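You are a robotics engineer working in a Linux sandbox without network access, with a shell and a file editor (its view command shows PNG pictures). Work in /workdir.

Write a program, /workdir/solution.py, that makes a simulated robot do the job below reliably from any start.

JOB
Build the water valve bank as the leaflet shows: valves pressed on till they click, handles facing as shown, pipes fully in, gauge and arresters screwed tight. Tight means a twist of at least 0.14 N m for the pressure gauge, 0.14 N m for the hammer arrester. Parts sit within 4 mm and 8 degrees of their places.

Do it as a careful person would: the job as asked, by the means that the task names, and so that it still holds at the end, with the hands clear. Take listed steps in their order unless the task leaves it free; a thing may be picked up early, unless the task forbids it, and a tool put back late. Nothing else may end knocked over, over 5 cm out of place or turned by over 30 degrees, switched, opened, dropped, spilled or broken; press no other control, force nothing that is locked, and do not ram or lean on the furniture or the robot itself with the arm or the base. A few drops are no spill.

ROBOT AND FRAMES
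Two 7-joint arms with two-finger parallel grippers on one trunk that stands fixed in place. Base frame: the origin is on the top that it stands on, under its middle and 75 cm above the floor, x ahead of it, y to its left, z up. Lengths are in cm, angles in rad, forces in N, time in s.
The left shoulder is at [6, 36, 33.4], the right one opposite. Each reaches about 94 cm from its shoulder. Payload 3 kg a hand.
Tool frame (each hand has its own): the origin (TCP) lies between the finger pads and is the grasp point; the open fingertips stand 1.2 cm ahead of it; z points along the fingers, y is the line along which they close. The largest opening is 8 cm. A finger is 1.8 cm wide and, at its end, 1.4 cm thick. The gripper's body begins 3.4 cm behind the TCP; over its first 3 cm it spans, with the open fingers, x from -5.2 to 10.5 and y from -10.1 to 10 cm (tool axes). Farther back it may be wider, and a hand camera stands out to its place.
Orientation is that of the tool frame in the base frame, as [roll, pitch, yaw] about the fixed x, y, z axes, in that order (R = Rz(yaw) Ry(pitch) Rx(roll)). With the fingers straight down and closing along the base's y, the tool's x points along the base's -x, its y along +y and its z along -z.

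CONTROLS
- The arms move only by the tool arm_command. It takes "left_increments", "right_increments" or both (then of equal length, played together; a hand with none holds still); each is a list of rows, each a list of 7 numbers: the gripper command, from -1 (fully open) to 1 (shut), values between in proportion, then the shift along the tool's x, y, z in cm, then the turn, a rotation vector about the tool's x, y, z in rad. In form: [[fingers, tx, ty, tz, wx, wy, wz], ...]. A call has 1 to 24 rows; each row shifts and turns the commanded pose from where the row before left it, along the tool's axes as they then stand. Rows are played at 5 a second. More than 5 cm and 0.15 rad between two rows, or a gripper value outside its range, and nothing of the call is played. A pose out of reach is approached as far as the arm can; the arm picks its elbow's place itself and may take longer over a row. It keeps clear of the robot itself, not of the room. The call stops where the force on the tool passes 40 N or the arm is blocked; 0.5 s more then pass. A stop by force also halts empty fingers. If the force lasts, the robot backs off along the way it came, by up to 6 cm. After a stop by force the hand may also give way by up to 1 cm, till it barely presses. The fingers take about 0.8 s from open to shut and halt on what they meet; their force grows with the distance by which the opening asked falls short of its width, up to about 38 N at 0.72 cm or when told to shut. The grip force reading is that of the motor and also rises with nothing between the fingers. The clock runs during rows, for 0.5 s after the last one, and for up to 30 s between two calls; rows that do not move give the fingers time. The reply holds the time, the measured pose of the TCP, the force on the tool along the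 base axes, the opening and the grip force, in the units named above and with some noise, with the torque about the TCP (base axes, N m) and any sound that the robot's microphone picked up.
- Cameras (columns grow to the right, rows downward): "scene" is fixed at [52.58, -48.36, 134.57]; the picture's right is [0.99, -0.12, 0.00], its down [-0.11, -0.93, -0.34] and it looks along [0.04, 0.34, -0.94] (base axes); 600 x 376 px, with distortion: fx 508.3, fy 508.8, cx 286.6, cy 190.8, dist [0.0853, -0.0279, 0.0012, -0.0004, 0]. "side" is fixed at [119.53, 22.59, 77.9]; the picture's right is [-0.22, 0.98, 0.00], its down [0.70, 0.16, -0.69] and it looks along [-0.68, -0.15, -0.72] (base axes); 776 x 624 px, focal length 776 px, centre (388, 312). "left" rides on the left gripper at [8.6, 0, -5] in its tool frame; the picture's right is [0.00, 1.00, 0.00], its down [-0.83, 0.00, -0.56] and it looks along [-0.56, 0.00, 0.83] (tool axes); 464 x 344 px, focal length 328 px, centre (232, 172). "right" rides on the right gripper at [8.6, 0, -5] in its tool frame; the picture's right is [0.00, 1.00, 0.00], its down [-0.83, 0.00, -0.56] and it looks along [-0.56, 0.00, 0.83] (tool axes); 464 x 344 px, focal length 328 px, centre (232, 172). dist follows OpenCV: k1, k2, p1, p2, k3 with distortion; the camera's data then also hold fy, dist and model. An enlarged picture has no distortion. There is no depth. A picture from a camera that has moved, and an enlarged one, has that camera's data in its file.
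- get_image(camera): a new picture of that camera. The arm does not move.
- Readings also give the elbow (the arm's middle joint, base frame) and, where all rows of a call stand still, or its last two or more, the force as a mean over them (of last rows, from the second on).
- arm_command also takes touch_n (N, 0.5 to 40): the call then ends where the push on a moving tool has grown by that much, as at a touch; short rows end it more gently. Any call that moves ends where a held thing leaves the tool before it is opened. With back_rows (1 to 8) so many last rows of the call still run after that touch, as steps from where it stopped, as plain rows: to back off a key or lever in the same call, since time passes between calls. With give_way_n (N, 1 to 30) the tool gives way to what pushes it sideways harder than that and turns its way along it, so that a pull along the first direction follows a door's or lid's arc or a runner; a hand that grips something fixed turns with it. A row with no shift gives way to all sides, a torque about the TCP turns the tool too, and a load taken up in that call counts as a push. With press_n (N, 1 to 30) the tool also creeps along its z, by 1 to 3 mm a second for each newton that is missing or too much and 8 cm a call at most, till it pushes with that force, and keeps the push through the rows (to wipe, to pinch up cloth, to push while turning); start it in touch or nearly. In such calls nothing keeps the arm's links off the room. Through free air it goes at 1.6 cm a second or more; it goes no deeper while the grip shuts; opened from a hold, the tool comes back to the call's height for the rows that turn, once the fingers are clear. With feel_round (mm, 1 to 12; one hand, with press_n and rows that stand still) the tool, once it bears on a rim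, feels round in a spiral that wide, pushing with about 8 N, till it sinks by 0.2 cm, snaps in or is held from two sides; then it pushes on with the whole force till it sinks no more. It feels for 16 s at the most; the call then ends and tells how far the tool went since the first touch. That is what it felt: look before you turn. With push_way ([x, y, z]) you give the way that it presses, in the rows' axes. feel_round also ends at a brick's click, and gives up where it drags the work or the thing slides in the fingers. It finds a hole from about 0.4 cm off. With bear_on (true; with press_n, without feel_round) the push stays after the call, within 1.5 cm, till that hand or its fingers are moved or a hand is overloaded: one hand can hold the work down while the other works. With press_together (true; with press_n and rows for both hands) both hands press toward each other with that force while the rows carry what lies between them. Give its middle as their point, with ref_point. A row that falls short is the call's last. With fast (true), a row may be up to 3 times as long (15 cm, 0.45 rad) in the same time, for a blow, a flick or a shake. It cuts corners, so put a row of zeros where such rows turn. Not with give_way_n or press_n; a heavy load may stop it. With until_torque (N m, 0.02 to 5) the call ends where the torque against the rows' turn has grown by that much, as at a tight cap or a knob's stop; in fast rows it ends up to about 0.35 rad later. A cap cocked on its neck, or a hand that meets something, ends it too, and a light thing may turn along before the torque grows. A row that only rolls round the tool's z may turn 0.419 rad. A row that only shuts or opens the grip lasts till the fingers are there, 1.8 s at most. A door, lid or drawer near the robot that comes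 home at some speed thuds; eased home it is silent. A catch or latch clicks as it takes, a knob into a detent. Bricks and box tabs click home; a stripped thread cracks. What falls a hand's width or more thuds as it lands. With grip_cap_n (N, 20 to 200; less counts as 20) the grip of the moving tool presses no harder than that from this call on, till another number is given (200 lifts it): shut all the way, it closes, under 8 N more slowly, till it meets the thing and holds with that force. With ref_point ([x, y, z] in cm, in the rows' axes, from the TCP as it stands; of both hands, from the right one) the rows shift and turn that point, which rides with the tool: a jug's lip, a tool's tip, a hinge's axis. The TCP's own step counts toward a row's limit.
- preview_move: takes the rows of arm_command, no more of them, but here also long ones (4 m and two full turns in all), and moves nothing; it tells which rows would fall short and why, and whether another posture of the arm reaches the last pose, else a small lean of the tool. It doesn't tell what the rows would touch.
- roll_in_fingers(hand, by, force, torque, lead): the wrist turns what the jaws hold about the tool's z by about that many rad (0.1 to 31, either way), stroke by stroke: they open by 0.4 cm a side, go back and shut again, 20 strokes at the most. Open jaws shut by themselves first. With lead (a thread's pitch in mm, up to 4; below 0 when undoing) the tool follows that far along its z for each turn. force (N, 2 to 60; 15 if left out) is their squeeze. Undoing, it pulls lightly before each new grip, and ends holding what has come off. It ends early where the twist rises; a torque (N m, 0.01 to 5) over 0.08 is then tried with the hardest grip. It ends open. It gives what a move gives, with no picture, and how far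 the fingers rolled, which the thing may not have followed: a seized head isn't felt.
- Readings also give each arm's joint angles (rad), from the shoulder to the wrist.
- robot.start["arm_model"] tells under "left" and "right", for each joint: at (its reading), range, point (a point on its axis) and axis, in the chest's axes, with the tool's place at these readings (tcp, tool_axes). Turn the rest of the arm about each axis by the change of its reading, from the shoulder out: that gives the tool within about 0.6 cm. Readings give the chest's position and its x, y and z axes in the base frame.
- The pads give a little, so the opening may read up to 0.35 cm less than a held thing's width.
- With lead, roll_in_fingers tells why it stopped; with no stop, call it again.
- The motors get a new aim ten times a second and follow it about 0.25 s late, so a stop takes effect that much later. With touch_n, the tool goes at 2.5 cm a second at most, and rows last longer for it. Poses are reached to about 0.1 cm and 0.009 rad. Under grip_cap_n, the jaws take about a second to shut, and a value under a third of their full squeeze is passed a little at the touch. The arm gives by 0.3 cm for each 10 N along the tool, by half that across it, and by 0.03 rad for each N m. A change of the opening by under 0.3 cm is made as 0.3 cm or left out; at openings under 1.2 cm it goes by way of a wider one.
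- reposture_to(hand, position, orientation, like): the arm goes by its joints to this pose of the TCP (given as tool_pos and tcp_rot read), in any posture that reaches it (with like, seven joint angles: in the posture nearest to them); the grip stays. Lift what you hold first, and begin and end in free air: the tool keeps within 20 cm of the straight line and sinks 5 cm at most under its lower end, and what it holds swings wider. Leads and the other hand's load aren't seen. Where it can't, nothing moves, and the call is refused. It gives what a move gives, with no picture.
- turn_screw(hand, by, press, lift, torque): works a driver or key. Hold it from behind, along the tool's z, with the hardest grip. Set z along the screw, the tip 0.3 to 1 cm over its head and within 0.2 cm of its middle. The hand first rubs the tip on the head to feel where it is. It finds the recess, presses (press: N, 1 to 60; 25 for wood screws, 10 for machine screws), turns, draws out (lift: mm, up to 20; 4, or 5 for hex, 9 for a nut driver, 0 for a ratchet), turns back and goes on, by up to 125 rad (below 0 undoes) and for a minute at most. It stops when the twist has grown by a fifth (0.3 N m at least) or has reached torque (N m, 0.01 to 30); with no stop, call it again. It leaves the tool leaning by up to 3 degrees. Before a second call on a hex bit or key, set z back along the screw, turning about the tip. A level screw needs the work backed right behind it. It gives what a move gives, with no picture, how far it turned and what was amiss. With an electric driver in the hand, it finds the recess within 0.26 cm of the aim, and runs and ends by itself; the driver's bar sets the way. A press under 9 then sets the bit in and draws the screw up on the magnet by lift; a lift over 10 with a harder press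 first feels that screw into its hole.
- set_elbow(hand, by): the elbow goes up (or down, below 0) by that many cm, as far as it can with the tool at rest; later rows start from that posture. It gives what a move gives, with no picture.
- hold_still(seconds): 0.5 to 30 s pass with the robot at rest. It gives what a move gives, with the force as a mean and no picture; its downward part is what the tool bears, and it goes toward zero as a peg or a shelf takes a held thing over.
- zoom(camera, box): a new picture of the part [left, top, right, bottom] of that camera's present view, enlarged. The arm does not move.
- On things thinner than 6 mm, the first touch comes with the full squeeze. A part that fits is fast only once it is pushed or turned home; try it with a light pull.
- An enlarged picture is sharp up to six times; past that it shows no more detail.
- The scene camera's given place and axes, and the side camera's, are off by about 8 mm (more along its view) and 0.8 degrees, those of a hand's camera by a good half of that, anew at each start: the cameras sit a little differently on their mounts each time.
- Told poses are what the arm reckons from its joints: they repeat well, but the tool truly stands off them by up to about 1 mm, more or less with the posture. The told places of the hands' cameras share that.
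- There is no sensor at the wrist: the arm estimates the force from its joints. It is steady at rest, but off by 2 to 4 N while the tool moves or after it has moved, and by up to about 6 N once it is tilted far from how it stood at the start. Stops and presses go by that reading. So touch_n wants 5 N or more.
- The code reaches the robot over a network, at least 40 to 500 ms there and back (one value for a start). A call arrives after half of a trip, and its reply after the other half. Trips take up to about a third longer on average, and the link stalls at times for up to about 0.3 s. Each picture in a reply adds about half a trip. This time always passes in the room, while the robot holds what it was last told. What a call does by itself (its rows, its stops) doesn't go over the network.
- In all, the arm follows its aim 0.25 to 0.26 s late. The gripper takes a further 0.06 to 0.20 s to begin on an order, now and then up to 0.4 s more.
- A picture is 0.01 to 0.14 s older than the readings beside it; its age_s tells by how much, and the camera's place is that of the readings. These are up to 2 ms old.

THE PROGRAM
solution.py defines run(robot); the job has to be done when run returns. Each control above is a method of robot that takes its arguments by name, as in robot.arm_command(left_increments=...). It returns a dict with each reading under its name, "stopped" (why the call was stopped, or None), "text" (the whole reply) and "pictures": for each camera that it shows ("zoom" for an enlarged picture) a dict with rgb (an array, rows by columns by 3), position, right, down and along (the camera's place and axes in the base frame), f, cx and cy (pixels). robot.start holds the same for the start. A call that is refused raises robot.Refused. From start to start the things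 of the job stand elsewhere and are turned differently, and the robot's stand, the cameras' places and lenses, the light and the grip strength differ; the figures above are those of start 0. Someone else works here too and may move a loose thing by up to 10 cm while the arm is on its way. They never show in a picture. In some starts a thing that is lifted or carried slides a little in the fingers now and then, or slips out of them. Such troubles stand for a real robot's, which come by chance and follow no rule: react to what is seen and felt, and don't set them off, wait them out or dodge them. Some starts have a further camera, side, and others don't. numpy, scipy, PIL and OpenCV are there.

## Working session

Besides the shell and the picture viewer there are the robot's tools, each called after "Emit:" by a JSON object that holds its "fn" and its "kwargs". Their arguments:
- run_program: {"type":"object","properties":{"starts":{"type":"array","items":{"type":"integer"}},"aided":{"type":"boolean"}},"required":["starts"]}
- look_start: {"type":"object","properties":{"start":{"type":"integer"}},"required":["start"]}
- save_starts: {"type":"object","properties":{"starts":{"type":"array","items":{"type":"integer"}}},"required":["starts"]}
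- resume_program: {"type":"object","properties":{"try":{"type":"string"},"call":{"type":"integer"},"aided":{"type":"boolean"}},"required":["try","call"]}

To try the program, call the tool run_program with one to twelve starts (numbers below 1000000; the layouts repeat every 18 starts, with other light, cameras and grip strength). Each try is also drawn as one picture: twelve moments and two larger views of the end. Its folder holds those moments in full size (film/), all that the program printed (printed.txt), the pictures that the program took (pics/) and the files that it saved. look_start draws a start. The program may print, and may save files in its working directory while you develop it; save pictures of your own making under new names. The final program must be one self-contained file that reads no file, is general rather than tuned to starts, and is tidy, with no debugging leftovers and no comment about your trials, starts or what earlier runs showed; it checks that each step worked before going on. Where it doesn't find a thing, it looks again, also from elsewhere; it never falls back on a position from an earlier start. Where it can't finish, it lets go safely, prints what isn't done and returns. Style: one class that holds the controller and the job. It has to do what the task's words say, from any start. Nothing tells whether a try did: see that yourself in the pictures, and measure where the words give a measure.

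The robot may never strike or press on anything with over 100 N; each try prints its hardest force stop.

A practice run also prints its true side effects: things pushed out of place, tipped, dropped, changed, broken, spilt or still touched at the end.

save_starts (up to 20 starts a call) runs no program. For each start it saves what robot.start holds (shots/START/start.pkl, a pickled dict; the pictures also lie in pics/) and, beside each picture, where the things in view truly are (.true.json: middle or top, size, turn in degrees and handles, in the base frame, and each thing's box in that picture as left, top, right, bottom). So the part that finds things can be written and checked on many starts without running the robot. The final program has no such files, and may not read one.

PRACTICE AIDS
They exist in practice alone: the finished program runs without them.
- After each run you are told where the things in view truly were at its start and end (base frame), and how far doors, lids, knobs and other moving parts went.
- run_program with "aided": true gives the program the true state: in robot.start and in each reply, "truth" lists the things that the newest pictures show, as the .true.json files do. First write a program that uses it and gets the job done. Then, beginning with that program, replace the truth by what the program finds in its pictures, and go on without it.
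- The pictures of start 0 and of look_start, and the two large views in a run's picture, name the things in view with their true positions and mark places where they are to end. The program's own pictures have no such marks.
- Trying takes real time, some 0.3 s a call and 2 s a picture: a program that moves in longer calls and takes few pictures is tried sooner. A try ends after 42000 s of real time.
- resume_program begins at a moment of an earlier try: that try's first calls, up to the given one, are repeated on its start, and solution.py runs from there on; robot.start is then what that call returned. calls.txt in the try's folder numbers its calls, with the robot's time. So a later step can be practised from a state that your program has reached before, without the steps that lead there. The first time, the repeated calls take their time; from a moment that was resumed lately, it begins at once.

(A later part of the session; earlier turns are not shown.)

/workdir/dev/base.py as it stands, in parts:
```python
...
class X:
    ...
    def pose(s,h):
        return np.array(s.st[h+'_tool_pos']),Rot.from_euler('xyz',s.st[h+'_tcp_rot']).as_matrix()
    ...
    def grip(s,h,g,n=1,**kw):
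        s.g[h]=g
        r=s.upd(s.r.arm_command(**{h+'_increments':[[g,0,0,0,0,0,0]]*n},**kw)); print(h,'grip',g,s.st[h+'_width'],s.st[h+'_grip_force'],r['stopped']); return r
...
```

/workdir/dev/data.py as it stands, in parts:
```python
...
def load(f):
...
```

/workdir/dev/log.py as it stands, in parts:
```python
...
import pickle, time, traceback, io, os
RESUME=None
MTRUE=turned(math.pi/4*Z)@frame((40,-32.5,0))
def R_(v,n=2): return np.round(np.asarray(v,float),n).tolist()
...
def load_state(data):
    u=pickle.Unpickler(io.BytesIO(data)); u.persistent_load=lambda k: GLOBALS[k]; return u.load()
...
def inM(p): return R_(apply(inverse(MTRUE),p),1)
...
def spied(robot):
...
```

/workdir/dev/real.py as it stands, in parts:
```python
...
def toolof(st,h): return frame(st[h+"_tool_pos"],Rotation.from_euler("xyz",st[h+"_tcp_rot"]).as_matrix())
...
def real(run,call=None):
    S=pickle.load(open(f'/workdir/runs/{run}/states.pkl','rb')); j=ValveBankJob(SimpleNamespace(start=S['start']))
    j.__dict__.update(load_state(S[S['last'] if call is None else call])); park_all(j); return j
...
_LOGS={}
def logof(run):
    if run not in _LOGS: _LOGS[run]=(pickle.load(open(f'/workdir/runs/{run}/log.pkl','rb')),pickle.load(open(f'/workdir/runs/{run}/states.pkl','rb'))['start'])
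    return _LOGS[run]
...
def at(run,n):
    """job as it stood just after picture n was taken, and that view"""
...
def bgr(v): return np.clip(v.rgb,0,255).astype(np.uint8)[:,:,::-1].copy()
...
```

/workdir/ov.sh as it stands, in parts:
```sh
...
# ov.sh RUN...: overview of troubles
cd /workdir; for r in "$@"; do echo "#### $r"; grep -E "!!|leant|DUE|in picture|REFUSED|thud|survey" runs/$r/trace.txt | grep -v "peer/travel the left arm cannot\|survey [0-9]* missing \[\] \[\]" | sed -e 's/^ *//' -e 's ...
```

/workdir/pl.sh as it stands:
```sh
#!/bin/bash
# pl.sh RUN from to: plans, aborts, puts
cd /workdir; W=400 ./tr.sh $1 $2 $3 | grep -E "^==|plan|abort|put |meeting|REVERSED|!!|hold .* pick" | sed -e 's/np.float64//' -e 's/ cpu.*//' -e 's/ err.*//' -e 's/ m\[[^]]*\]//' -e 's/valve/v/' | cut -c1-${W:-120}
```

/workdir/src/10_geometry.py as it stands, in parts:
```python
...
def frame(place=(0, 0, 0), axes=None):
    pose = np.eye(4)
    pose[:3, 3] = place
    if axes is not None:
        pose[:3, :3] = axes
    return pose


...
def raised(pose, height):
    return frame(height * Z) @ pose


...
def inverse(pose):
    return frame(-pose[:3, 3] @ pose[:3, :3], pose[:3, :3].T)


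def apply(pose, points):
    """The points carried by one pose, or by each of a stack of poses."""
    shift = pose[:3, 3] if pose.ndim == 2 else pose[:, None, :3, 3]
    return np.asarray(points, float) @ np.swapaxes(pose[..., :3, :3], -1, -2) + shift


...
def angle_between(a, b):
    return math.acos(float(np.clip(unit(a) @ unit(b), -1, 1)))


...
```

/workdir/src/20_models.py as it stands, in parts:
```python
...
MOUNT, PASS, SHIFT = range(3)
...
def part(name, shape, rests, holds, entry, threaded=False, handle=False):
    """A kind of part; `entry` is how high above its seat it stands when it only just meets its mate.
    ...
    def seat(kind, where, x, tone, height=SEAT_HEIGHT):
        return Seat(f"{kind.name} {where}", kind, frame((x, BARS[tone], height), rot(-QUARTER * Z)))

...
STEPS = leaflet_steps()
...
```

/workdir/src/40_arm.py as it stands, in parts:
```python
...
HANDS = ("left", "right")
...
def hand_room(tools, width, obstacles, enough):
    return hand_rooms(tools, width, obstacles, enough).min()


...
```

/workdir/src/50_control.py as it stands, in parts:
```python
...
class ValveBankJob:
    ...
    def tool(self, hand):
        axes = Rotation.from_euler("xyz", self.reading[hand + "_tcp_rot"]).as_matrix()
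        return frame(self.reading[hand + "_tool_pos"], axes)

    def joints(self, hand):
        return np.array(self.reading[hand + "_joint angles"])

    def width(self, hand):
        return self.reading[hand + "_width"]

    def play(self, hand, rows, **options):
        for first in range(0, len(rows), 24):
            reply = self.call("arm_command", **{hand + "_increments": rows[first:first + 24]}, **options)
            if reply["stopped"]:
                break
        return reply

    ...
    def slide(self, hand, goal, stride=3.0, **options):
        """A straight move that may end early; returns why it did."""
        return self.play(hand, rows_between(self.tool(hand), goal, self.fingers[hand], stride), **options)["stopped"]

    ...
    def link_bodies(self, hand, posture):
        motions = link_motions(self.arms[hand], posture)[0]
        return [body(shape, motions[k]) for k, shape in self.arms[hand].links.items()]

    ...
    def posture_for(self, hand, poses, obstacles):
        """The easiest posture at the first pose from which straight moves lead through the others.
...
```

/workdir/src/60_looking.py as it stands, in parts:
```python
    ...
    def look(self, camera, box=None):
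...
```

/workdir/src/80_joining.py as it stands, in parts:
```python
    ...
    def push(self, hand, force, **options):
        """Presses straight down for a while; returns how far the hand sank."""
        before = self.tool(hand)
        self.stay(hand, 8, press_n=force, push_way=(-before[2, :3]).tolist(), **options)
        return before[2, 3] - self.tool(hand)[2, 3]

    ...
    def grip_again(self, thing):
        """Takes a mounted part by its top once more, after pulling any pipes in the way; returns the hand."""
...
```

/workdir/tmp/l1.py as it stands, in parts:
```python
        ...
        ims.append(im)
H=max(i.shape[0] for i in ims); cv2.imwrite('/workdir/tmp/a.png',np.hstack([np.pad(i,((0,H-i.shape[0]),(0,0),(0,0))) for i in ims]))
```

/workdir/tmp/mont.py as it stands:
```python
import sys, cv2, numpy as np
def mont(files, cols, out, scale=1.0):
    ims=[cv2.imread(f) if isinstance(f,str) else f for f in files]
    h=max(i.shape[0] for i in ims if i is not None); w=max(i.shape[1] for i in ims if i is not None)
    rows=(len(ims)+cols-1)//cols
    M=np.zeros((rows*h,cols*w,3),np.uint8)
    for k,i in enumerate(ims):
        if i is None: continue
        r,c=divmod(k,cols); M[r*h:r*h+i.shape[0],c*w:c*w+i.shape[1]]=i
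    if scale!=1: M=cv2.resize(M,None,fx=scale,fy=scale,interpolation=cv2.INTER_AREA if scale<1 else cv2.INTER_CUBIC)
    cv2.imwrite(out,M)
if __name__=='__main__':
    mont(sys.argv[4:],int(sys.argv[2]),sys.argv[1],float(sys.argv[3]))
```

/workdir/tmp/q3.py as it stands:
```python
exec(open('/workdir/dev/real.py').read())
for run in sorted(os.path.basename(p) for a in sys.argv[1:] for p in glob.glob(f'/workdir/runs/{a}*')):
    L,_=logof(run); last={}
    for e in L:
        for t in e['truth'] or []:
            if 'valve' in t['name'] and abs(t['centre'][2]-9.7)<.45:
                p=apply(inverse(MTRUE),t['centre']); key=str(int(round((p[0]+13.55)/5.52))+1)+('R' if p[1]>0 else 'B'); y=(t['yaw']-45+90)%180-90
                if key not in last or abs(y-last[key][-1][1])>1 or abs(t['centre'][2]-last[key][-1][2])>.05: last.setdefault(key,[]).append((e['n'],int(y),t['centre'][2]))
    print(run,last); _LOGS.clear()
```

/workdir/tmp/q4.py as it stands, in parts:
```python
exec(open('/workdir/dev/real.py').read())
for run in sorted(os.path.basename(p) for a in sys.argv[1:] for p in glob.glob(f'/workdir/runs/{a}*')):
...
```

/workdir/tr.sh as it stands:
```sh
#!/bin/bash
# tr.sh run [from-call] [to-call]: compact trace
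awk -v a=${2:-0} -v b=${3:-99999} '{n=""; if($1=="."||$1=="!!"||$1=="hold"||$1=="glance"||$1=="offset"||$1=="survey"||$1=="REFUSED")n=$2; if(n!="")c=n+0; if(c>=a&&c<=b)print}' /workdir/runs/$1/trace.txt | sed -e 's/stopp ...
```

```bash
cd /workdir && diff src_bak_029/80_joining.py src/80_joining.py; python3 tmp/q3.py 029 030 2>&1 | sed -e 's/, /,/g' | cut -c1-330
```

```text
20a21
>         thing.clicked = False
43c44
<                 return thing
---
>                 return
48,49c49,50
<     def press_home(self, hand, seat):
<         """Presses till the part sinks no more, squares its handle and lets go; returns whether it is firm."""
---
>     def press(self, hand):
>         """Presses till the held part sinks no more; returns whether it came to a stop."""
51a53,85
>         return firm
> 
>     def draw_off(self, hand):
>         """Pulls lightly at a held part that is mounted; returns whether it came off."""
>         thing = self.held[hand].part
>         clear = raised(self.tool(hand), thing.kind.entry + 1)
>         if all(self.slide(hand, clear, 0.5, touch_n=10) for _ in range(2)):
>             return False
>         self.mounted = without(self.mounted, thing)
>         self.slide(hand, raised(clear, 9))
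>         self.check_hold(hand)
>         return True
> 
>     def catches(self, hand):
>         """Whether the held valve clicks home. One that stays silent is tried with a pull."""
>         valve = self.held[hand].part
>         if not valve.clicked:
>             self.press(hand)
>         return valve.clicked or not self.draw_off(hand)
> 
>     def turn_over(self, hand, seat):
>         """Passes a valve that is held by its foot to the other hand, and returns that hand."""
>         hold = self.held[hand]
>         flip = end_over_end(seat.kind.length)
>         hold.part.pose, hold.grip, hold.taken, hold.lay = hold.part.pose @ flip, hold.grip @ flip, hold.taken @ flip, hold.part.pose @ flip
>         if (meeting := self.plan_meeting(hand, seat)) is None:
>             raise RuntimeError(f"the {seat.kind.name} cannot be turned over the way it is held")
>         self.hand_over(hand, meeting)
>         return OTHER[hand]
> 
>     def press_home(self, hand, seat):
>         """Presses the part home, squares its handle and lets go; returns whether it is firm."""
>         firm = self.press(hand)
79c113
<     def secure(self, hand, thing):
---
>     def secure(self, hand):
80a115
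>         thing = self.held[hand].part
108,111c143,144
<         self.move(hand, raised(self.tool(hand), pipe.kind.entry + 1), 0.5)
<         self.mounted = without(self.mounted, pipe)
<         self.slide(hand, raised(self.tool(hand), 9))
<         self.check_hold(hand)
---
>         if not self.draw_off(hand):
>             raise RuntimeError(f"the {pipe.seat.name} does not come out again")
148c181
<             thing = self.set_on(hand, seat)
---
>             self.set_on(hand, seat)
151c184,189
<         self.secure(hand, thing)
---
>         for _ in range(3):
>             if not seat.kind.handle or self.catches(hand):
>                 return self.secure(hand)
>             hand = self.turn_over(hand, seat)
>             self.set_on(hand, seat)
>         raise RuntimeError(f"the {seat.kind.name} does not click either way up")
029_start216 {}
029_start218 {}
029_start222 {}
029_start225 {}
029_start227 {}
029_start228 {}
029_start231 {}
029_start233 {}
030_start234 {'1R': [(278,-1,9.5),(311,1,9.5)],'2R': [(377,0,9.5)],'3R': [(510,0,9.5)],'1B': [(608,-1,9.5)],'2B': [(700,-26,9.5),(705,-1,9.5)],'3B': [(768,0,9.5)],'4B': [(864,-1,9.5)]}
030_start239 {'1R': [(211,1,9.5),(244,2,9.8),(250,2,9.5)],'2R': [(293,-1,9.5),(331,1,9.5)],'3R': [(393,2,9.5),(426,-1,9.5)],'1B': [(533,-2,9.5)],'2B': [(578,-3,9.5)],'3B': [(625,0,9.5)],'4B': [(670,-2,9.5)]}
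```

```bash
cd /workdir && grep -c "DUE" runs/02[0-9]_*/trace.txt runs/030*/trace.txt | grep -v ":0"; grep -H "inspect" runs/029*/trace.txt | sed -e 's/runs.029_start//' -e 's/.trace.txt: *inspect//' -e 's/gg0[^ ]* aa[^ ]* aa[^ ]*//' -e 's/[rb]p[0-9./-]* *//g' -e 's/v0\.[0-9]*//g' | cut -c1-120 | awk '{a[$1]=$0} END{for(k in a)print a[k]}'; ls runs/029_start216; python3 tmp/q3.py 028 2>&1 | sed -e 's/, /,/g' | cut -c1-260
```

```text
calls.txt
film
film.png
log.pkl
pics
printed.txt
solution.py
states.pkl
trace.txt
028_start216 {'1R': [(208,-1,9.5)],'2R': [(310,0,9.5)],'3R': [(385,0,9.5)]}
028_start218 {'1R': [(211,-1,9.8),(215,-1,9.5)],'2R': [(276,-2,9.5)],'3R': [(323,-2,9.5)]}
028_start220 {'1R': [(214,0,9.5)],'2R': [(277,-3,9.5)],'3R': [(321,1,9.5)]}
028_start222 {'1R': [(231,-2,9.5)],'2R': [(301,-3,9.5)],'3R': [(446,0,9.5)]}
028_start224 {'1R': [(193,0,9.5)],'2R': [(281,1,9.5)],'3R': [(347,2,9.5)]}
028_start225 {'1R': [(210,0,9.5)],'2R': [(256,-1,9.5)],'3R': [(323,-1,9.5)]}
028_start227 {'1R': [(204,-2,9.5)],'2R': [(268,0,9.5)],'3R': [(335,0,9.5)]}
028_start228 {'1R': [(227,-2,9.5)],'2R': [(275,-1,9.5),(282,1,9.5)],'3R': [(346,-2,9.5)]}
028_start230 {'1R': [(193,0,9.5)],'2R': [(269,1,9.5)],'3R': [(316,0,9.5)]}
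028_start231 {'1R': [(273,2,9.5)],'2R': [(317,-2,9.5),(367,-20,9.7)],'3R': [(364,2,9.5)]}
028_start232 {'1R': [(255,-1,9.5)],'2R': [(321,1,9.5)],'3R': [(387,-1,9.5)]}
028_start233 {'1R': [(228,1,9.5)],'2R': [(297,4,9.5)],'3R': [(380,1,9.5)]}
```

```bash
cd /workdir && W=190 ./tr.sh 031_start240 770 860 | grep -v "^   aim" | sed -e 's/ err.*//' ; python3 -c "
import pickle;print([k for k in pickle.load(open('runs/031_start240/states.pkl','rb'))])"
```

```text
  offset 771 red pipe at port 3 m[0.85] 0.85 z-0.00 spin-0.0
  inspect 779 gg0.82/-0.0/0 aa0.89/-0.1/0 aa0.96/-0.1/0 rv0.80/0.0/2 rv0.83/0.0/16 rv0.76/0.0/1 bv0.81/0.0/0 bv0.84/0.1/0 bv0.83/0.1/1 bv0.87/0.0/1 rp0.94/0.0/0 rp0.96/-0.2/0 rp0.79/0.6/0 DU
== red valve at port 2 call 779 t1785.8 cpu 386
  plan None 0.0s
  plan (left,red pipe,[-8.0,4.8,15.2],use,0,w,1.5,np.float64(3.1),lean,0.0,cost,0.01) 0.6s
  offset 785 red pipe at port 2 m[0.78,0.8] 0.93 z0.04 spin-0.0
  hold 791 draw_off m[0.9,0.91,0.89,0.91,0.85] w1.5 tcp[0.16,-0.0,7.61] ax[-0.003,-0.009,-1.0]
    . 795 t1831 put_down arm_ l {touch_n: 6} p[27.15,-1.81,8.49] F[-1.4,1.1,0.7] Tz-0.1 w1.5  ["TOUCH row 12
  put [-22.1,12.2,5.9] 1.0
  plan None 0.1s
  plan (left,red pipe,[-13.5,4.9,15.2],use,0,w,1.5,np.float64(3.1),lean,0.0,cost,0.01) 0.6s
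  offset 802 red pipe at port 1 m[0.86] 0.96 z0.15 spin0.0
  hold 808 draw_off m[0.97] w1.5 tcp[0.21,-0.02,7.61] ax[0.003,-0.009,-1.0]
    . 812 t1867 put_down arm_ l {touch_n: 6} p[56.23,28.85,8.49] F[-0.3,-0.5,0.6] Tz0.05 w1.5  ["TOUCH row 14
  put [19.9,13.2,5.9] 1.0
  plan None 0.1s
  plan (left,red pipe,[-2.4,5.1,15.8],use,0,w,1.5,np.float64(3.1),lean,0.0,cost,0.01) 0.6s
  offset 819 red pipe at port 3 m[0.85] 0.87 z0.06 spin0.0
  hold 825 draw_off m[0.82,0.81,0.83,0.84,0.7] w1.5 tcp[0.15,-0.06,7.63] ax[-0.008,-0.008,-1.0]
    . 828 t1907 put_down arm_ l {touch_n: 6} p[30.0,-19.4,8.52] F[0.4,0.2,-0.6] Tz-0.04 w1.5  ["TOUCH row 14
  put [-32.7,-2.5,5.9] 1.0
  plan (right,red valve,[-8.0,5.0,9.5],use,0,w,2.7,np.float64(4.3),lean,0.0,cost,0.0) 0.2s
  offset 838 red valve at port 2 m[0.82] 0.87 z-0.05 spin-15.8
    . 842 t1936 press_home arm_ r {press_n: 30} p[42.35,3.09,11.97] F[-6.6,-9.6,30.4] Tz0.13 w2.58  []
    . 843 t1939 press_home arm_ r {press_n: 5} p[42.34,3.09,11.97] F[0.3,-1.2,4.8] Tz0.11 w2.58  []
  hold 844 aim m[0.9] w2.58 tcp[0.01,0.08,5.42] ax[-0.011,0.001,-1.0]
  hold 846 aim m[0.87,0.88,0.9,0.22,0.16] w2.58 tcp[0.02,0.06,5.41] ax[-0.008,-0.0,-1.0]
  offset 849 red valve at port 2 m[0.89] 0.90 z-0.06 spin0.7
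  inspect 856 gg0.81/-0.0/0 aa0.92/-0.0/0 aa0.95/-0.1/0 rv0.80/0.0/2 rv0.80/0.0/1 rv0.78/0.1/1 bv0.82/-0.0/0 bv0.81/0.1/0 bv0.85/0.0/1 bv0.85/0.0/0 
== red pipe at port 1 call 856 t1955.8 cpu 404
  plan (left,red pipe,[-22.1,12.2,5.9],use,0,w,1.5,np.float64(3.1),lean,0.0,cost,0.08) 1.7s
['start', 44, 111, 146, 181, 216, 263, 332, 406, 412, 442, 516, 564, 655, 661, 679, 685, 715, 744, 772, 779, 850, 856, 887, 915, 945, 952, 983, 1012, 1041, 1078]
```

```bash
cd /workdir && cat mk.sh; sed "s/^RESUME=None/RESUME=('031_start240',779)/" dev/log.py > tmp/log_rs.py; cat >> tmp/log_rs.py <<'E'
def run(robot):
    spy,j,cpu=spied(robot); spy.stack+=['work','mount']
    def tell(tag):
        j.look(hand); ts=[t for t in spy.truth if 'red' in t['name'] and abs(inM(t['centre'])[0]+8.03)<2 and t['centre'][2]>8]
        print('T',tag,[(t['name'][4:],t['centre'][2],t['yaw'],t['tilt']) for t in ts],j.reading[hand+'_force'],j.reading[hand+'_wrist_torque'])
    pipe=next(t for t in j.mounted if t.seat.name=='red pipe at port 2')
    hand=j.grip_again(pipe); tell('gripped')
    def twist(a,**o):
        j.play(hand,[[1.0,0,0,0,0,0,-a/6]]*6+[[1.0]+[0]*6]*2,**o)
    twist(.3); tell('twist .3')
    twist(-.3); tell('back')
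    j.push(hand,25); twist(.3,press_n=25); tell('pressed twist')
    j.push(hand,2); twist(-.3); tell('back')
    t=j.tool(hand); j.slide(hand,frame(.3*j.bank.pose[:3,0])@t); tell('aside'); twist(.3); tell('aside twist')
    j.slide(hand,t); tell('back')
    j.slide(hand,raised(t,1.0),.1); tell('pull 1')
    j.slide(hand,t,.1); tell('down')
E
./mk.sh tmp/log_rs.py
```

```text
#!/bin/bash
cd /workdir; cat src/*.py "$@" > solution.py; python3 -c "import time; t=time.time(); import solution; print('import ok',round(time.time()-t,1))"
import ok 1.2
```

Emit:
{"fn": "resume_program", "kwargs": {"try": "031_start240", "call": 779, "aided": true}}

```text
start 240: the program ran to its end; ended at 1837 s after 30 calls; force stops 0; side effects: wm pipe5 is still touched; picture: runs/032_start240/film.png
truly, at the start (base frame, cm): blue pipe middle [73.0, 15.4, 5.9], turned 45.0 degrees; blue pipe middle [80.0, 22.5, 5.9], turned 45.0 degrees; blue pipe middle [72.7, 22.8, 5.9], turned 45.0 degrees; blue pipe middle [76.5, 19.0, 5.9], turned 45.0 degrees; red pipe middle [69.1, 19.3, 5.9], turned 45.0 degrees; red pipe middle [76.2, 26.3, 5.9], turned 45.0 degrees; red pipe middle [81.4, 27.8, 5.9], turned 45.0 degrees; blue valve middle [31.6, -16.9, 2.0], turned -60.0 degrees; blue valve middle [34.7, -10.2, 3.9], turned 30.0 degrees; blue valve middle [17.3, -17.4, 1.8], turned -144.0 degrees; blue valve middle [26.9, -22.8, 2.0], turned 53.0 degrees; red valve middle [22.4, -9.3, 2.0], turned 40.0 degrees; red valve middle [31.4, 3.4, 2.0], turned 163.0 degrees; red valve middle [27.9, -3.6, 2.0], turned 54.0 degrees; pressure gauge middle [67.9, 36.7, 3.3], turned 174.0 degrees; hammer arrester middle [64.5, 23.5, 5.8], turned 45.0 degrees
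truly, at the end (base frame, cm): blue pipe middle [73.0, 15.5, 5.9], turned 45.0 degrees; blue pipe middle [80.1, 22.6, 5.9], turned 45.0 degrees; blue pipe middle [72.8, 22.8, 5.9], turned 45.0 degrees; blue pipe middle [76.6, 19.0, 5.9], turned 45.0 degrees; red pipe middle [42.3, 3.1, 15.3], turned 91.0 degrees; red pipe middle [46.2, 6.9, 15.2], turned 1.0 degrees; red pipe middle [38.5, -1.0, 15.2], turned 0.0 degrees; blue valve middle [49.4, -4.0, 9.5], turned 45.0 degrees; blue valve middle [45.6, -7.9, 9.5], turned 46.0 degrees; blue valve middle [57.1, 3.9, 9.5], turned 45.0 degrees; blue valve middle [53.3, 0.0, 9.5], turned 44.0 degrees; red valve middle [42.7, 2.4, 9.5], turned 30.0 degrees; red valve middle [46.7, 6.4, 9.5], turned 44.0 degrees; red valve middle [39.0, -1.5, 9.5], turned 44.0 degrees; pressure gauge middle [51.6, 12.4, 8.9], turned 159.0 degrees; hammer arrester middle [63.7, 11.7, 11.4], turned 61.0 degrees
  plan ('left', 'red pipe', [-8.0, 4.8, 15.2], 'use', 0, 'w', 1.5, np.float64(3.1), 'lean', 0.0, 'cost', 0.01) 0.5s
  offset 785 red pipe at port 2 m[0.78, 0.78] 0.93 z0.07 spin-0.0 err[-0.19, 0.22, 0.0] y91.0 t0/0
T gripped [('pipe', 15.2, 92.0, 1), ('valve', 9.5, 30.0, 0)] [-0.5, -0.7, -0.7] [0.01, -0.15, -0.06]
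T twist .3 [('pipe', 15.2, 109.0, 1), ('valve', 9.5, 30.0, 0)] [1.2, -1.0, 0.5] [-0.28, -0.08, -0.02]
T back [('pipe', 15.2, 92.0, 1), ('valve', 9.5, 30.0, 0)] [-0.7, 0.2, 0.2] [0.01, -0.07, -0.02]
    . 794 t1817 mount arm_ l {'press_n': 25} p[42.27, 3.07, 17.81] F[-3.1, 2.6, 25.9] Tz0.05 w1.5  []
    . 795 t1819 mount arm_ l {'press_n': 25} p[42.3, 2.96, 17.82] F[-1.7, 2.1, 26.8] Tz-0.05 w1.5  []
T pressed twist [('pipe', 15.2, 109.0, 0), ('valve', 9.5, 30.0, 0)] [-1.7, 2.1, 26.8] [0.06, 0.19, -0.05]
    . 797 t1822 mount arm_ l {'press_n': 2} p[42.19, 3.09, 17.8] F[1.8, -1.4, 3.2] Tz0.03 w1.5  []
T back [('pipe', 15.2, 92.0, 0), ('valve', 9.5, 30.0, 0)] [0.7, -1.1, 3.1] [0.09, -0.15, -0.08]
T aside [('pipe', 15.2, 92.0, 1), ('valve', 9.5, 30.0, 1)] [-3.1, -3.8, 4.2] [-0.07, 0.16, -0.11]
T aside twist [('pipe', 15.2, 109.0, 1), ('valve', 9.5, 30.0, 1)] [-1.8, -4.4, 3.0] [-0.17, 0.0, 0.01]
T back [('pipe', 15.2, 92.0, 1), ('valve', 9.5, 30.0, 1)] [-0.9, 0.8, 3.1] [0.04, -0.05, -0.07]
T pull 1 [('pipe', 16.0, 92.0, 1), ('valve', 9.5, 30.0, 1)] [0.9, 1.6, -2.1] [-0.11, 0.03, -0.11]
T down [('pipe', 15.3, 91.0, 1), ('valve', 9.5, 30.0, 1)] [0.4, 1.1, 0.1] [-0.14, 0.01, -0.01]
```

```bash
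cd /workdir && for a in "253 670 690" "253 940 953" "256 566 584" "243 452 490"; do set -- $a; echo "--- $a"; W=170 ./tr.sh 031_start$1 $2 $3 | grep -v "plan" | sed -e 's/ err.*//' -e 's/arm_ //' -e 's/m\[[^]]*\]//' ; done
```

```text
--- 253 670 690
  hold 670 aim  w2.64 tcp[-0.22,-0.01,5.54] ax[-0.002,-0.01,-1.0]
   aim  part-seat [0.12,0.01,12.59] bank [0.17,-0.14] 0.2 spin [-0.014,0.012,0.019]
  hold 673 aim  w2.64 tcp[-0.22,-0.03,5.52] ax[0.001,-0.009,-1.0]
   aim  part-seat [-0.04,0.11,5.09] bank [0.18,-0.14] 0.2 spin [-0.0,-0.004,0.0]
  hold 675 aim  w2.64 tcp[-0.21,-0.0,5.5] ax[0.001,-0.008,-1.0]
   aim  part-seat [-0.05,0.01,3.38] bank [0.17,-0.17] 0.2 spin [-0.001,-0.003,0.007]
    . 677 t1620 set_on l {touch_n: 6} p[56.83,4.32,12.6] F[-0.3,0.2,-0.8] Tz0.27 w2.64  ["TOUCH row 11
    . 678 t1622 set_on l {press_n: 24} p[56.98,4.24,12.46] F[-6.7,4.6,21.7] Tz0.22 w2.64  []
  hold 679 aim  w2.64 tcp[-0.11,-0.01,5.6] ax[0.048,-0.001,-0.999]
   aim  part-seat [-0.04,-0.01,0.3] bank [0.2,-0.13] 0.3 spin [-0.01,-0.033,0.01]
    . 680 t1626 mount l {press_n: 30} p[57.0,4.23,12.43] F[-9.2,6.4,28.2] Tz0.34 w2.64  []
    . 681 t1628 mount l {press_n: 30} p[57.0,4.23,12.42] F[-9.9,7.0,29.9] Tz0.32 w2.64  []
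    . 682 t1630 mount l {press_n: 5} p[56.92,4.28,12.43] F[0.4,0.4,4.1] Tz0.37 w2.64  []
    . 683 t1632 draw_off l {touch_n: 10} p[56.83,4.27,12.67] F[-1.1,0.0,4.0] Tz0.17 w2.64  ["TOUCH row 3
  hold 686 draw_off  w2.64 tcp[-0.16,-0.01,5.53] ax[0.018,-0.005,-1.0]
  hold 689 hand_over  w2.64 tcp[0.02,0.09,0.57] ax[-0.02,-0.004,1.0]
--- 253 940 953
  offset 940 blue valve at port 4  0.96 z0.37 spin-0.8
    . 944 t2136 mount r {press_n: 30} p[56.83,4.33,11.84] F[-9.8,-7.4,28.4] Tz0.11 w2.69  [heard: snap]
    . 945 t2139 mount r {press_n: 30} p[56.84,4.34,11.84] F[-10.4,-7.8,29.9] Tz0.12 w2.69  []
    . 946 t2141 mount r {press_n: 5} p[56.83,4.33,11.84] F[-0.1,0.2,4.5] Tz0.09 w2.69  []
    . 947 t2144 press_home r {press_n: 30} p[56.84,4.35,11.84] F[-10.6,-8.0,30.5] Tz0.11 w2.69  []
    . 948 t2146 press_home r {press_n: 5} p[56.84,4.34,11.84] F[-0.1,0.1,4.8] Tz0.1 w2.69  []
  hold 949 aim  w2.69 tcp[-0.09,-0.1,5.27] ax[-0.014,-0.003,-1.0]
   aim  part-seat [0.06,0.01,-0.0] bank [0.21,-0.08] 0.4 spin [0.009,-0.003,0.011]
  offset 952 blue valve at port 4  0.98 z0.12 spin-0.6
  inspect 959 gg0.80/-0.0/0 aa0.93/-0.1/0 aa0.90/-0.1/0 rv0.87/0.0/0 rv0.85/0.2/17 rv0.87/0.1/0 bv0.81/0.2/17 bv0.88/0.1/1 bv0.89/0.1/2 bv0.89/0.0/0 DUE
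== red valve at port 2 call 959 t2160.8 cpu 339
--- 256 566 584
  hold 567 aim  w2.62 tcp[-0.17,-0.12,5.5] ax[-0.011,-0.009,-1.0]
   aim  part-seat [0.05,0.03,3.35] bank [0.44,-0.12] -0.0 spin [0.0,0.007,-0.006]
    . 569 t1305 set_on l {touch_n: 6} p[49.11,-3.4,12.98] F[0.3,1.8,-4.7] Tz0.21 w2.62  ["TOUCH row 9
    . 570 t1307 set_on l {press_n: 24} p[49.32,-3.5,12.47] F[-0.3,6.4,21.9] Tz0.27 w2.62  []
  hold 571 aim  w2.62 tcp[-0.09,-0.04,5.57] ax[0.037,-0.002,-0.999]
   aim  part-seat [-0.06,-0.08,0.4] bank [0.44,-0.1] 0.0 spin [-0.007,-0.039,0.023]
    . 572 t1310 mount l {press_n: 30} p[49.33,-3.52,12.46] F[-2.4,8.3,28.4] Tz0.22 w2.62  []
    . 573 t1312 mount l {press_n: 5} p[49.23,-3.5,12.46] F[2.3,1.4,3.7] Tz0.29 w2.62  []
    . 574 t1314 draw_off l {touch_n: 10} p[49.14,-3.49,12.61] F[-1.1,1.9,1.8] Tz0.17 w2.58  ["TOUCH row 4
    . 575 t1315 draw_off l {touch_n: 10} p[49.11,-3.49,13.09] F[2.2,1.1,2.0] Tz0.24 w2.58  ["TOUCH row 4
    . 576 t1317 press_home l {press_n: 30} p[49.24,-3.53,12.39] F[-7.0,8.4,27.6] Tz0.21 w2.58  []
    . 577 t1320 press_home l {press_n: 30} p[49.24,-3.54,12.38] F[-4.3,7.7,26.9] Tz0.2 w2.58  []
    . 578 t1322 press_home l {press_n: 5} p[49.2,-3.49,12.38] F[2.1,0.0,2.4] Tz0.22 w2.58  []
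  hold 579 aim  w2.58 tcp[-0.15,-0.09,5.53] ax[0.018,-0.003,-1.0]
   aim  part-seat [-0.03,-0.12,0.32] bank [0.47,-0.12] 0.0 spin [0.001,-0.02,0.049]
  hold 581 aim  SLID w2.55 tcp[-0.11,-0.12,5.51] ax[0.015,-0.002,-1.0]
   aim  part-seat [-0.09,-0.04,0.31] bank [0.46,-0.12] 0.1 spin [-0.003,-0.018,0.1]
  hold 583 aim  w2.55 tcp[-0.15,-0.18,5.47] ax[0.019,-0.001,-1.0]
   aim  part-seat [-0.06,-0.03,0.36] bank [0.48,-0.11] 0.1 spin [-0.002,-0.025,0.025]
--- 243 452 490
  hold 453 aim  w2.56 tcp[-0.07,-0.07,5.54] ax[-0.01,-0.006,-1.0]
   aim  part-seat [0.03,0.04,3.41] bank [0.32,-0.19] -0.2 spin [0.001,0.001,-0.005]
    . 455 t1041 set_on l {touch_n: 6} p[45.19,-7.48,13.11] F[1.8,0.0,-3.8] Tz-0.03 w2.55  ["TOUCH row 9
    . 456 t1043 set_on l {press_n: 24} p[45.3,-7.58,12.49] F[-3.8,6.0,23.2] Tz0.01 w2.55  []
  hold 457 aim  w2.55 tcp[-0.04,-0.05,5.6] ax[0.009,-0.002,-1.0]
   aim  part-seat [0.0,-0.06,0.41] bank [0.32,-0.17] -0.2 spin [-0.013,-0.014,0.022]
    . 458 t1046 mount l {press_n: 30} p[45.32,-7.6,12.46] F[-3.5,7.4,28.8] Tz-0.01 w2.55  []
    . 459 t1048 mount l {press_n: 5} p[45.3,-7.58,12.46] F[3.1,-0.1,5.0] Tz-0.02 w2.55  []
    . 460 t1049 draw_off l {touch_n: 10} p[45.15,-7.51,12.5] F[-2.1,2.2,1.4] Tz-0.15 w2.53  ["TOUCH row 3
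    . 461 t1050 draw_off l {touch_n: 10} p[45.15,-7.51,12.69] F[-1.9,3.3,2.4] Tz-0.15 w2.53  ["TOUCH row 3
    . 462 t1052 press_home l {press_n: 30} p[45.31,-7.57,12.61] F[-9.0,11.9,29.7] Tz-0.12 w2.55  []
    . 463 t1055 press_home l {press_n: 30} p[45.32,-7.57,12.6] F[-8.9,11.8,29.6] Tz-0.13 w2.55  []
    . 464 t1057 press_home l {press_n: 5} p[45.33,-7.56,12.61] F[-0.4,2.4,3.8] Tz-0.12 w2.55  []
  hold 465 aim  SLID w2.55 tcp[0.02,-0.03,5.63] ax[0.047,-0.001,-0.999]
   aim  part-seat [-0.04,0.02,0.5] bank [0.27,-0.1] -0.4 spin [-0.025,-0.044,0.055]
  hold 467 aim  w2.55 tcp[-0.0,-0.03,5.57] ax[0.049,-0.001,-0.999]
   aim  part-seat [-0.04,0.03,0.53] bank [0.27,-0.1] -0.4 spin [-0.024,-0.048,0.013]
  offset 471 blue valve at port 1  0.91 z0.44 spin-0.7
== blue valve at port 1 call 472 t1064.4 cpu 179
  offset 478 blue valve at port 1  0.97 z0.51 spin-1.3
    . 482 t1087 mount r {press_n: 30} p[45.0,-7.31,11.81] F[-9.4,-5.0,30.0] Tz-0.01 w2.56  [heard: snap]
    . 483 t1089 mount r {press_n: 30} p[45.0,-7.3,11.8] F[-9.4,-4.7,30.0] Tz-0.01 w2.56  []
    . 484 t1091 mount r {press_n: 5} p[44.99,-7.32,11.81] F[-0.9,1.1,3.9] Tz0.0 w2.56  []
    . 485 t1094 press_home r {press_n: 30} p[45.0,-7.3,11.8] F[-9.5,-5.0,30.8] Tz0.01 w2.56  []
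    . 486 t1096 press_home r {press_n: 5} p[44.99,-7.32,11.8] F[-1.5,0.4,6.5] Tz-0.01 w2.56  []
  hold 487 aim  w2.56 tcp[-0.05,-0.1,5.29] ax[-0.002,-0.004,-1.0]
   aim  part-seat [0.05,0.03,-0.02] bank [0.24,0.01] -0.4 spin [0.003,-0.001,0.016]
  offset 490 blue valve at port 1  0.97 z0.02 spin-0.9
== blue valve at port 2 call 491 t1100.6 cpu 180
```

```bash
cd /workdir && for a in "256 275 385" "243 270 300" "247 290 304" "251 445 461" ; do set -- $a; echo "--- $a"; W=200 ./tr.sh 031_start$1 $2 $3 | grep -E "plan|hold|!!|glance|put |heard|abort" | sed -e 's/np.float64//' -e 's/arm_ //' ; done; grep -h "NOTHELD\|not in the" runs/031_start249/trace.txt | cut -c1-150
```

```text
--- 256 275 385
  glance 275 True err[0.35,0.16,0.11] y-106.0 t90/90 loose 12 of 12
  glance 278 True err[0.3,0.1,0.14] y-106.0 t90/90 loose 12 of 12
  hold 284 pick m[0.97] w6.0 tcp[0.08,-0.06,3.1] ax[-0.0,-1.0,-0.0] err[0.23,0.16,0.18] y-106.0 t90/90
  put [24.1,13.0,2.3] -0.0
  plan (left,red valve,[24.1,13.0,2.3],use,1,w,4.15,(5.75),lean,0.02,cost,2.96) 0.7s
  glance 294 True err[0.26,0.07,0.14] y-61.0 t90/90 loose 12 of 12
  glance 297 True err[0.23,0.08,0.12] y-61.0 t90/90 loose 12 of 12
   !! 303 fetch/pick/check_hold the red valve is not in the left hand as it should be fit 0.03
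  plan (left,red valve,[24.5,12.1,2.3],use,1,w,4.15,(5.75),lean,0.06,cost,3.38) 0.7s
  glance 332 True err[0.28,0.14,0.14] y-59.0 t90/90 loose 12 of 12
  glance 335 True err[0.24,0.14,0.12] y-59.0 t90/90 loose 12 of 12
   !! 341 fetch/pick/check_hold the red valve is not in the left hand as it should be fit 0.02
  plan (left,red valve,[24.5,11.7,2.3],use,1,w,4.15,(5.75),lean,0.02,cost,3.06) 0.6s
  glance 370 True err[0.2,0.08,0.14] y-61.0 t90/90 loose 12 of 12
  glance 373 True err[0.17,0.09,0.12] y-61.0 t90/90 loose 12 of 12
   !! 379 fetch/pick/check_hold the red valve is not in the left hand as it should be fit 0.01
--- 243 270 300
  glance 270 True err[0.28,0.01,0.12] y-116.0 t90/90 loose 12 of 12
  glance 273 True err[0.24,0.02,0.14] y-116.0 t90/90 loose 12 of 12
  hold 279 pick m[0.9,0.91,0.9,0.89,0.23] w5.98 tcp[0.02,-0.02,3.11] ax[0.001,-1.0,0.001] err[0.19,0.08,0.12] y-116.0 t90/90
  put [24.1,12.9,2.3] 0.0
  plan (left,red valve,[24.1,12.9,2.3],use,1,w,4.15,(5.75),lean,0.03,cost,3.05) 0.6s
  glance 289 True err[0.29,-0.03,0.14] y-72.0 t90/90 loose 12 of 12
  glance 292 True err[0.26,0.02,0.12] y-72.0 t90/90 loose 12 of 12
   !! 298 fetch/pick/check_hold the red valve is not in the left hand as it should be fit 0.01
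--- 247 290 304
  glance 293 True err[0.12,0.01,0.17] y157.0 t90/90 loose 12 of 12
  glance 296 True err[0.14,0.05,0.15] y157.0 t90/90 loose 12 of 12
   !! 302 fetch/pick/check_hold the red valve is not in the left hand as it should be fit 0.91
--- 251 445 461
  put [24.0,13.1,2.3] -0.0
  plan (left,red valve,[24.0,13.1,2.3],use,2,w,6.0,(7.6),lean,0.01,cost,4.79) 2.7s
  glance 451 True err[-0.0,0.25,0.12] y-120.0 t90/90 loose 13 of 13
  glance 454 True err[-0.02,0.27,0.14] y-120.0 t90/90 loose 13 of 13
   !! 460 fetch/pick/check_hold the red valve is not in the left hand as it should be fit 0.06
   !! 476 fetch/pick/check_hold the blue valve is not in the right hand as it should be fit 0.03
blue valve at port 1: the blue valve is not in the right hand as it should be
```

```bash
cd /workdir && cat > tmp/v1.py <<'E'
exec(open('/workdir/dev/real.py').read())
ims=[]
for run,n0,n in (('031_start256',297,303),('031_start256',335,341),('031_start243',292,298),('031_start247',296,302),('031_start251',454,460)):
    for k in (n0,n):
        j,v=at(run,k); e=j.e
        ims.append(bgr(v))
        ts=[t for t in e['truth'] if 'valve' in t['name']]; t=min(ts,key=lambda t:np.linalg.norm(np.subtract(t['centre'][:2],j.tool('left')[:2,3])))
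        print(run,k,'w',j.width('left'),j.width('right'),e['st']['left_grip_force'],'tool',R_(j.tool('left')[:3,3]),t['centre'],t['yaw'],t['tilt'],[h.width for h in j.held.values()])
cv2.imwrite('/workdir/tmp/a.png',np.vstack([np.hstack([cv2.resize(i,None,fx=.7,fy=.7) for i in ims[k::2]]) for k in (0,1)]))
E
python3 tmp/v1.py; sed -n 298,303p runs/031_start256/calls.txt | cut -c1-250
```

```text
031_start256 297 w 5.78 5.7 0.1 tool [60.54, 31.53, 9.71] [59.5, 30.7, 2.0] -61.0 90 []
031_start256 303 w 0.0 5.7 26.8 tool [60.65, 31.03, 15.72] [60.2, 30.4, 2.0] -59.0 90 [4.1]
031_start256 335 w 5.74 5.7 0.1 tool [61.27, 31.19, 9.72] [60.2, 30.4, 2.0] -59.0 90 []
031_start256 341 w 0.0 5.7 27.9 tool [61.36, 30.97, 15.44] [60.6, 30.2, 2.0] -61.0 90 [4.1]
031_start243 292 w 5.78 3.75 0.0 tool [60.44, 31.09, 9.68] [59.3, 30.6, 2.0] -72.0 90 []
031_start243 298 w 0.0 3.75 31.9 tool [60.59, 30.86, 14.26] [62.3, 30.8, 2.0] -79.0 90 [4.09]
031_start247 296 w 6.96 3.76 0.1 tool [22.32, -20.1, 9.41] [20.0, -19.1, 2.0] 157.0 90 []
031_start247 302 w 0.0 3.76 24.9 tool [20.86, -19.36, 6.3] [19.7, -18.9, 2.0] 157.0 90 [6.0]
031_start251 454 w 7.6 7.6 0.1 tool [58.92, 31.46, 9.65] [58.6, 30.7, 2.0] -120.0 90 []
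031_start251 460 w 0.15 7.6 0.0 tool [58.94, 31.5, 13.52] [62.0, 37.0, 2.0] -119.0 90 [6.01]
298 770.3 s arm_command
299 772.0 s arm_command
300 773.6 s arm_command
301 775.1 s arm_command
302 776.6 s arm_command
303 776.8 s get_image
```

View /workdir/tmp/a.png

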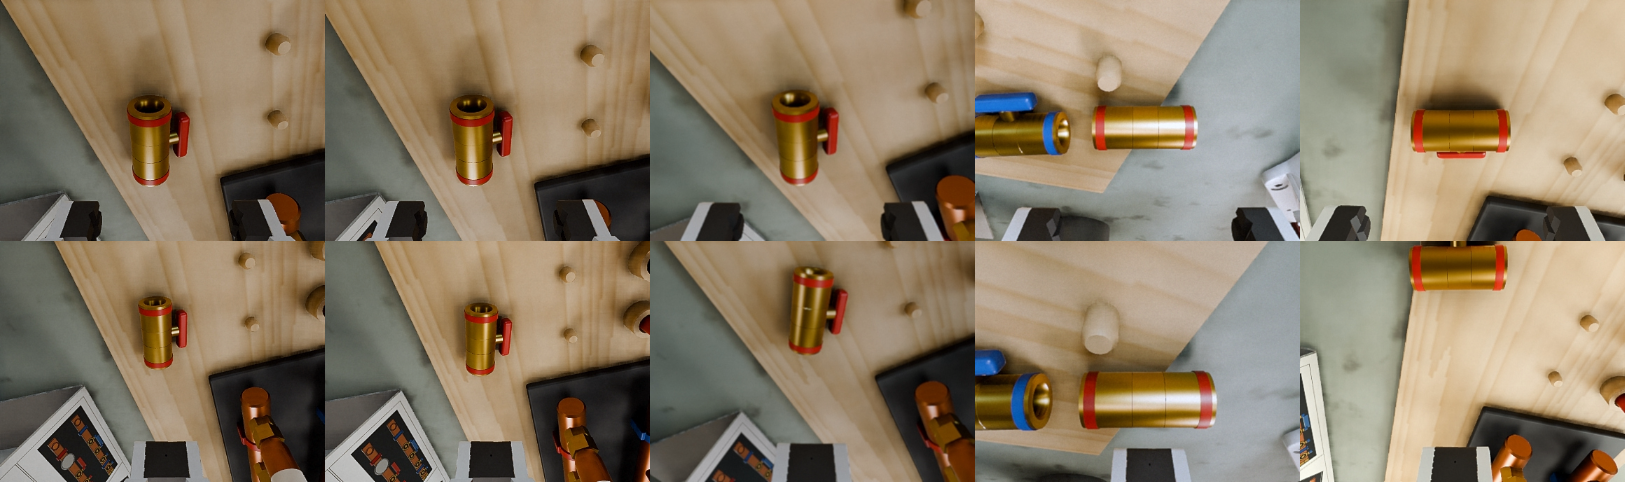

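```bash
cd /workdir && cat > tmp/g1.py <<'E'
exec(open('/workdir/dev/real.py').read())
from collections import defaultdict
D=defaultdict(list)
for run in sorted(os.path.basename(p) for a in sys.argv[1:] for p in glob.glob(f'/workdir/runs/{a}*')):
    L,_=logof(run); thuds=[int(l.split()[1]) for l in open(f'/workdir/runs/{run}/trace.txt') if 'thud' in l and l.split()[0]=='.']
    for i,e in enumerate(L):
        if e['tag'].endswith('pick/check_hold'):
            S=load_state(e['state']); h=e['cam']; hold=S['held'][h]
            if not hold.part.kind.handle: continue
            lay=hold.lay; tool=lay@inverse(hold.taken)
            ok=abs(e['st'][h+'_width']-hold.width)<.55
            later=False
            if ok:
                for f in L[i+1:]:
                    if 'recover' in f['tag'] or f['tag']=='survey' or f['tag'].startswith('survey'): later=True; break
                    if f['tag'].endswith('fetch/pick') or 'set_on' in f['tag']: break
            z=toolof(e['st'],h)[2,3]-13 
            base=apply(lay,3*Z)[2]
            D[(round(hold.width*2)/2,'up' if abs(lay[2,2])>.7 else 'lying',round(tool[2,3]-base,1),round(angle_between(toolof(e['st'],h)[:3,2],-Z)/.3)*.3)].append(('.' if ok and not later else 'L' if ok else 'X')+h[0])
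    _LOGS.clear()
for k in sorted(D): print(k,len(D[k]),dict(Counter(D[k])))
E
python3 tmp/g1.py 028 030 031 | sed -e 's/np.float64//g'
```

```text
(2.5, 'lying', (0.4), 0.0) 1 {'.l': 1}
(2.5, 'lying', (0.7), 0.0) 1 {'.r': 1}
(2.5, 'lying', (0.7), 0.3) 1 {'Ll': 1}
(2.5, 'lying', (0.8), 0.3) 1 {'Ll': 1}
(2.5, 'up', (2.3), 0.0) 1 {'.l': 1}
(2.5, 'up', (2.4), 0.0) 10 {'.l': 5, '.r': 4, 'Xr': 1}
(2.5, 'up', (2.5), 0.0) 1 {'.r': 1}
(4.0, 'lying', (-0.3), 0.0) 1 {'.l': 1}
(4.0, 'lying', (-0.2), 0.0) 1 {'.l': 1}
(4.0, 'lying', (-0.2), 0.3) 2 {'.r': 2}
(4.0, 'lying', (-0.1), 0.0) 1 {'.l': 1}
(4.0, 'lying', (0.0), 0.0) 2 {'.l': 2}
(4.0, 'lying', (0.0), 0.3) 1 {'.l': 1}
(4.0, 'lying', (0.1), 0.0) 18 {'.l': 13, '.r': 3, 'Ll': 1, 'Lr': 1}
(4.0, 'lying', (0.1), 0.3) 2 {'.r': 1, '.l': 1}
(4.0, 'lying', (0.1), 0.6) 1 {'.l': 1}
(4.0, 'lying', (0.2), 0.0) 5 {'.l': 3, '.r': 1, 'Xr': 1}
(4.0, 'lying', (0.2), 0.3) 1 {'.l': 1}
(4.0, 'lying', (0.2), 0.6) 1 {'.l': 1}
(4.0, 'lying', (0.3), 0.0) 15 {'.l': 11, '.r': 3, 'Xl': 1}
(4.0, 'lying', (0.3), 0.3) 7 {'.l': 4, 'Xl': 1, '.r': 2}
(4.0, 'lying', (0.3), 0.6) 2 {'.l': 2}
(4.0, 'lying', (0.4), 0.0) 48 {'.l': 38, '.r': 6, 'Ll': 3, 'Xl': 1}
(4.0, 'lying', (0.4), 0.3) 12 {'.l': 10, 'Lr': 1, '.r': 1}
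(4.0, 'lying', (0.5), 0.0) 10 {'.l': 8, 'Xl': 2}
(4.0, 'lying', (0.5), 0.3) 2 {'.l': 2}
(4.0, 'lying', (0.5), 0.8999999999999999) 1 {'.l': 1}
(4.0, 'lying', (0.6), 0.0) 2 {'.r': 1, '.l': 1}
(4.0, 'lying', (0.6), 0.3) 3 {'.l': 3}
(4.0, 'lying', (0.7), 0.0) 3 {'.l': 1, '.r': 2}
(4.0, 'lying', (0.7), 0.3) 1 {'.l': 1}
(4.0, 'lying', (0.8), 0.3) 1 {'Lr': 1}
(4.5, 'lying', (0.3), 0.0) 1 {'Ll': 1}
(4.5, 'lying', (0.4), 0.0) 1 {'.l': 1}
(6.0, 'lying', (-0.0), 0.0) 4 {'.l': 4}
(6.0, 'lying', (0.2), 0.0) 1 {'.l': 1}
(6.0, 'lying', (0.2), 0.3) 1 {'.l': 1}
(6.0, 'lying', (0.3), 0.0) 26 {'.l': 23, 'Ll': 1, 'Lr': 1, 'Xl': 1}
(6.0, 'lying', (0.3), 0.3) 40 {'.l': 6, '.r': 27, 'Lr': 5, 'Xl': 1, 'Xr': 1}
(6.0, 'lying', (0.4), 0.0) 26 {'.l': 21, '.r': 1, 'Ll': 3, 'Xl': 1}
(6.0, 'lying', (0.4), 0.3) 30 {'.l': 3, '.r': 25, 'Ll': 1, 'Lr': 1}
(6.0, 'lying', (0.5), 0.3) 1 {'.l': 1}
(6.0, 'lying', (0.5), 0.6) 1 {'.l': 1}
(6.0, 'lying', (0.6), 0.3) 1 {'.l': 1}
(6.0, 'lying', (0.6), 0.6) 2 {'.l': 2}
(6.0, 'lying', (0.7), 0.3) 1 {'.l': 1}
(6.0, 'lying', (0.9), 0.6) 1 {'.l': 1}
(6.0, 'lying', (1.0), 0.6) 1 {'.l': 1}
(6.0, 'lying', (1.1), 0.0) 1 {'.r': 1}
(6.0, 'lying', (1.2), 0.3) 3 {'.r': 1, '.l': 2}
(6.0, 'lying', (1.4), 0.0) 1 {'.l': 1}
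(6.0, 'lying', (1.6), 0.3) 1 {'.r': 1}
(6.5, 'lying', (0.7), 0.3) 1 {'.l': 1}
(6.5, 'lying', (1.1), 0.3) 1 {'.r': 1}
```

```bash
cd /workdir && cat > tmp/g2.py <<'E'
exec(open('/workdir/dev/real.py').read())
def placing(self, hand, grip, kind, place):
    things=self.things(); tool = place @ inverse(grip)
    room = hand_room([tool, raised(tool, 3)], 2 * kind.girth + 1.2, things, 1.2)
    p=self.posture_for(hand, [raised(tool, 12), raised(tool, 5), tool], things)
    return round(room,2), p and round(p[1],2), R_(math.degrees(math.atan2(*(inverse(MTRUE)@tool)[1::-1,0])),0)
for run,n in (('031_start250',639),('031_start251',1269),('031_start249',None)):
    L,_=logof(run)
    if n is None: n=int(next(l for l in open(f'/workdir/runs/{run}/trace.txt') if '!!' in l and 'seated' in l).split()[1])
    j,v=at(run,n); h,hold=next(iter(j.held.items()))
    for k in HANDS: j.parked[k]=j.link_bodies(k,j.joints(k))
    seat=STEPS[9]; print(run,n,h,placing(j,h,hold.grip,seat.kind,j.bank.pose@seat.pose),R_(inverse(hold.grip)[:3,3]),R_(hold.grip[:3,2],3))
    for g in seat.kind.grasps:
        if g.use==MOUNT: print('   ',g.cost,[placing(j,k,inverse(g.pose),seat.kind,j.bank.pose@seat.pose) for k in HANDS])
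    _LOGS.clear()
E
python3 tmp/g2.py | sed -e 's/np.float64//g' | awk '/^031/||NR<14'; ./pl.sh 031_start249 670 900 | head -30
```

```text
== blue v at port 4 call 676 t1659.3
  plan (left,blue v,[-37.0,11.0,2.3],use,2,w,6.0,(7.6),lean,0.46,cost,6.41) 12.1s
  hold 691 pick w6.01 tcp[0.34,0.36,3.16] ax[0.0,-1.0,-0.0]
  put [23.9,13.0,2.3] 0.0
  plan (left,blue v,[23.9,13.0,2.3],use,2,w,6.0,(7.6),lean,0.13,cost,4.76) 1.2s
  hold 710 pick w6.01 tcp[-0.09,0.36,2.99] ax[-0.0,-1.0,-0.0]
  put [23.9,13.0,2.3] 0.0
  plan (left,blue v,[23.9,13.0,2.3],use,1,w,4.15,(5.75),lean,0.01,cost,3.63) 0.4s
  hold 728 pick w4.1 tcp[0.53,0.37,1.96] ax[-1.0,-0.002,0.013]
  meeting ([-23.8,3.4,19.9],0.49,0.0) 3.9s
   !! 744 set_on the blue v cannot be seated the way it is held fit 0.9
  put [-22.1,12.0,3.9] 1.0
   !! 795 peer/travel the left arm cannot reach there fit 0.16
== blue v at port 4 call 821 t1968.3
  plan (right,blue v,[-22.3,12.0,3.9],use,0,w,2.7,(4.3),lean,0.0,cost,0.26) 1.2s
  abort 826 [0.0,0.0] room 0.7 [0.0,0.0,0.0]
  plan None 0.0s
  plan None 0.0s
   !! 826 fetch no blue v could be taken fit 0.11
   !! 871 peer/travel the left arm cannot reach there fit 0.12
== blue v at port 4 call 897 t2131.8
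  plan (right,blue v,[-22.3,12.0,3.9],use,0,w,2.7,(4.3),lean,0.0,cost,1.87) 1.4sTraceback (most recent call last):
  File "/workdir/tmp/g2.py", line 10, in <module>
    j,v=at(run,n); h,hold=next(iter(j.held.items()))
        ~~^^^^^^^
  File "<string>", line 35, in at
StopIteration
```

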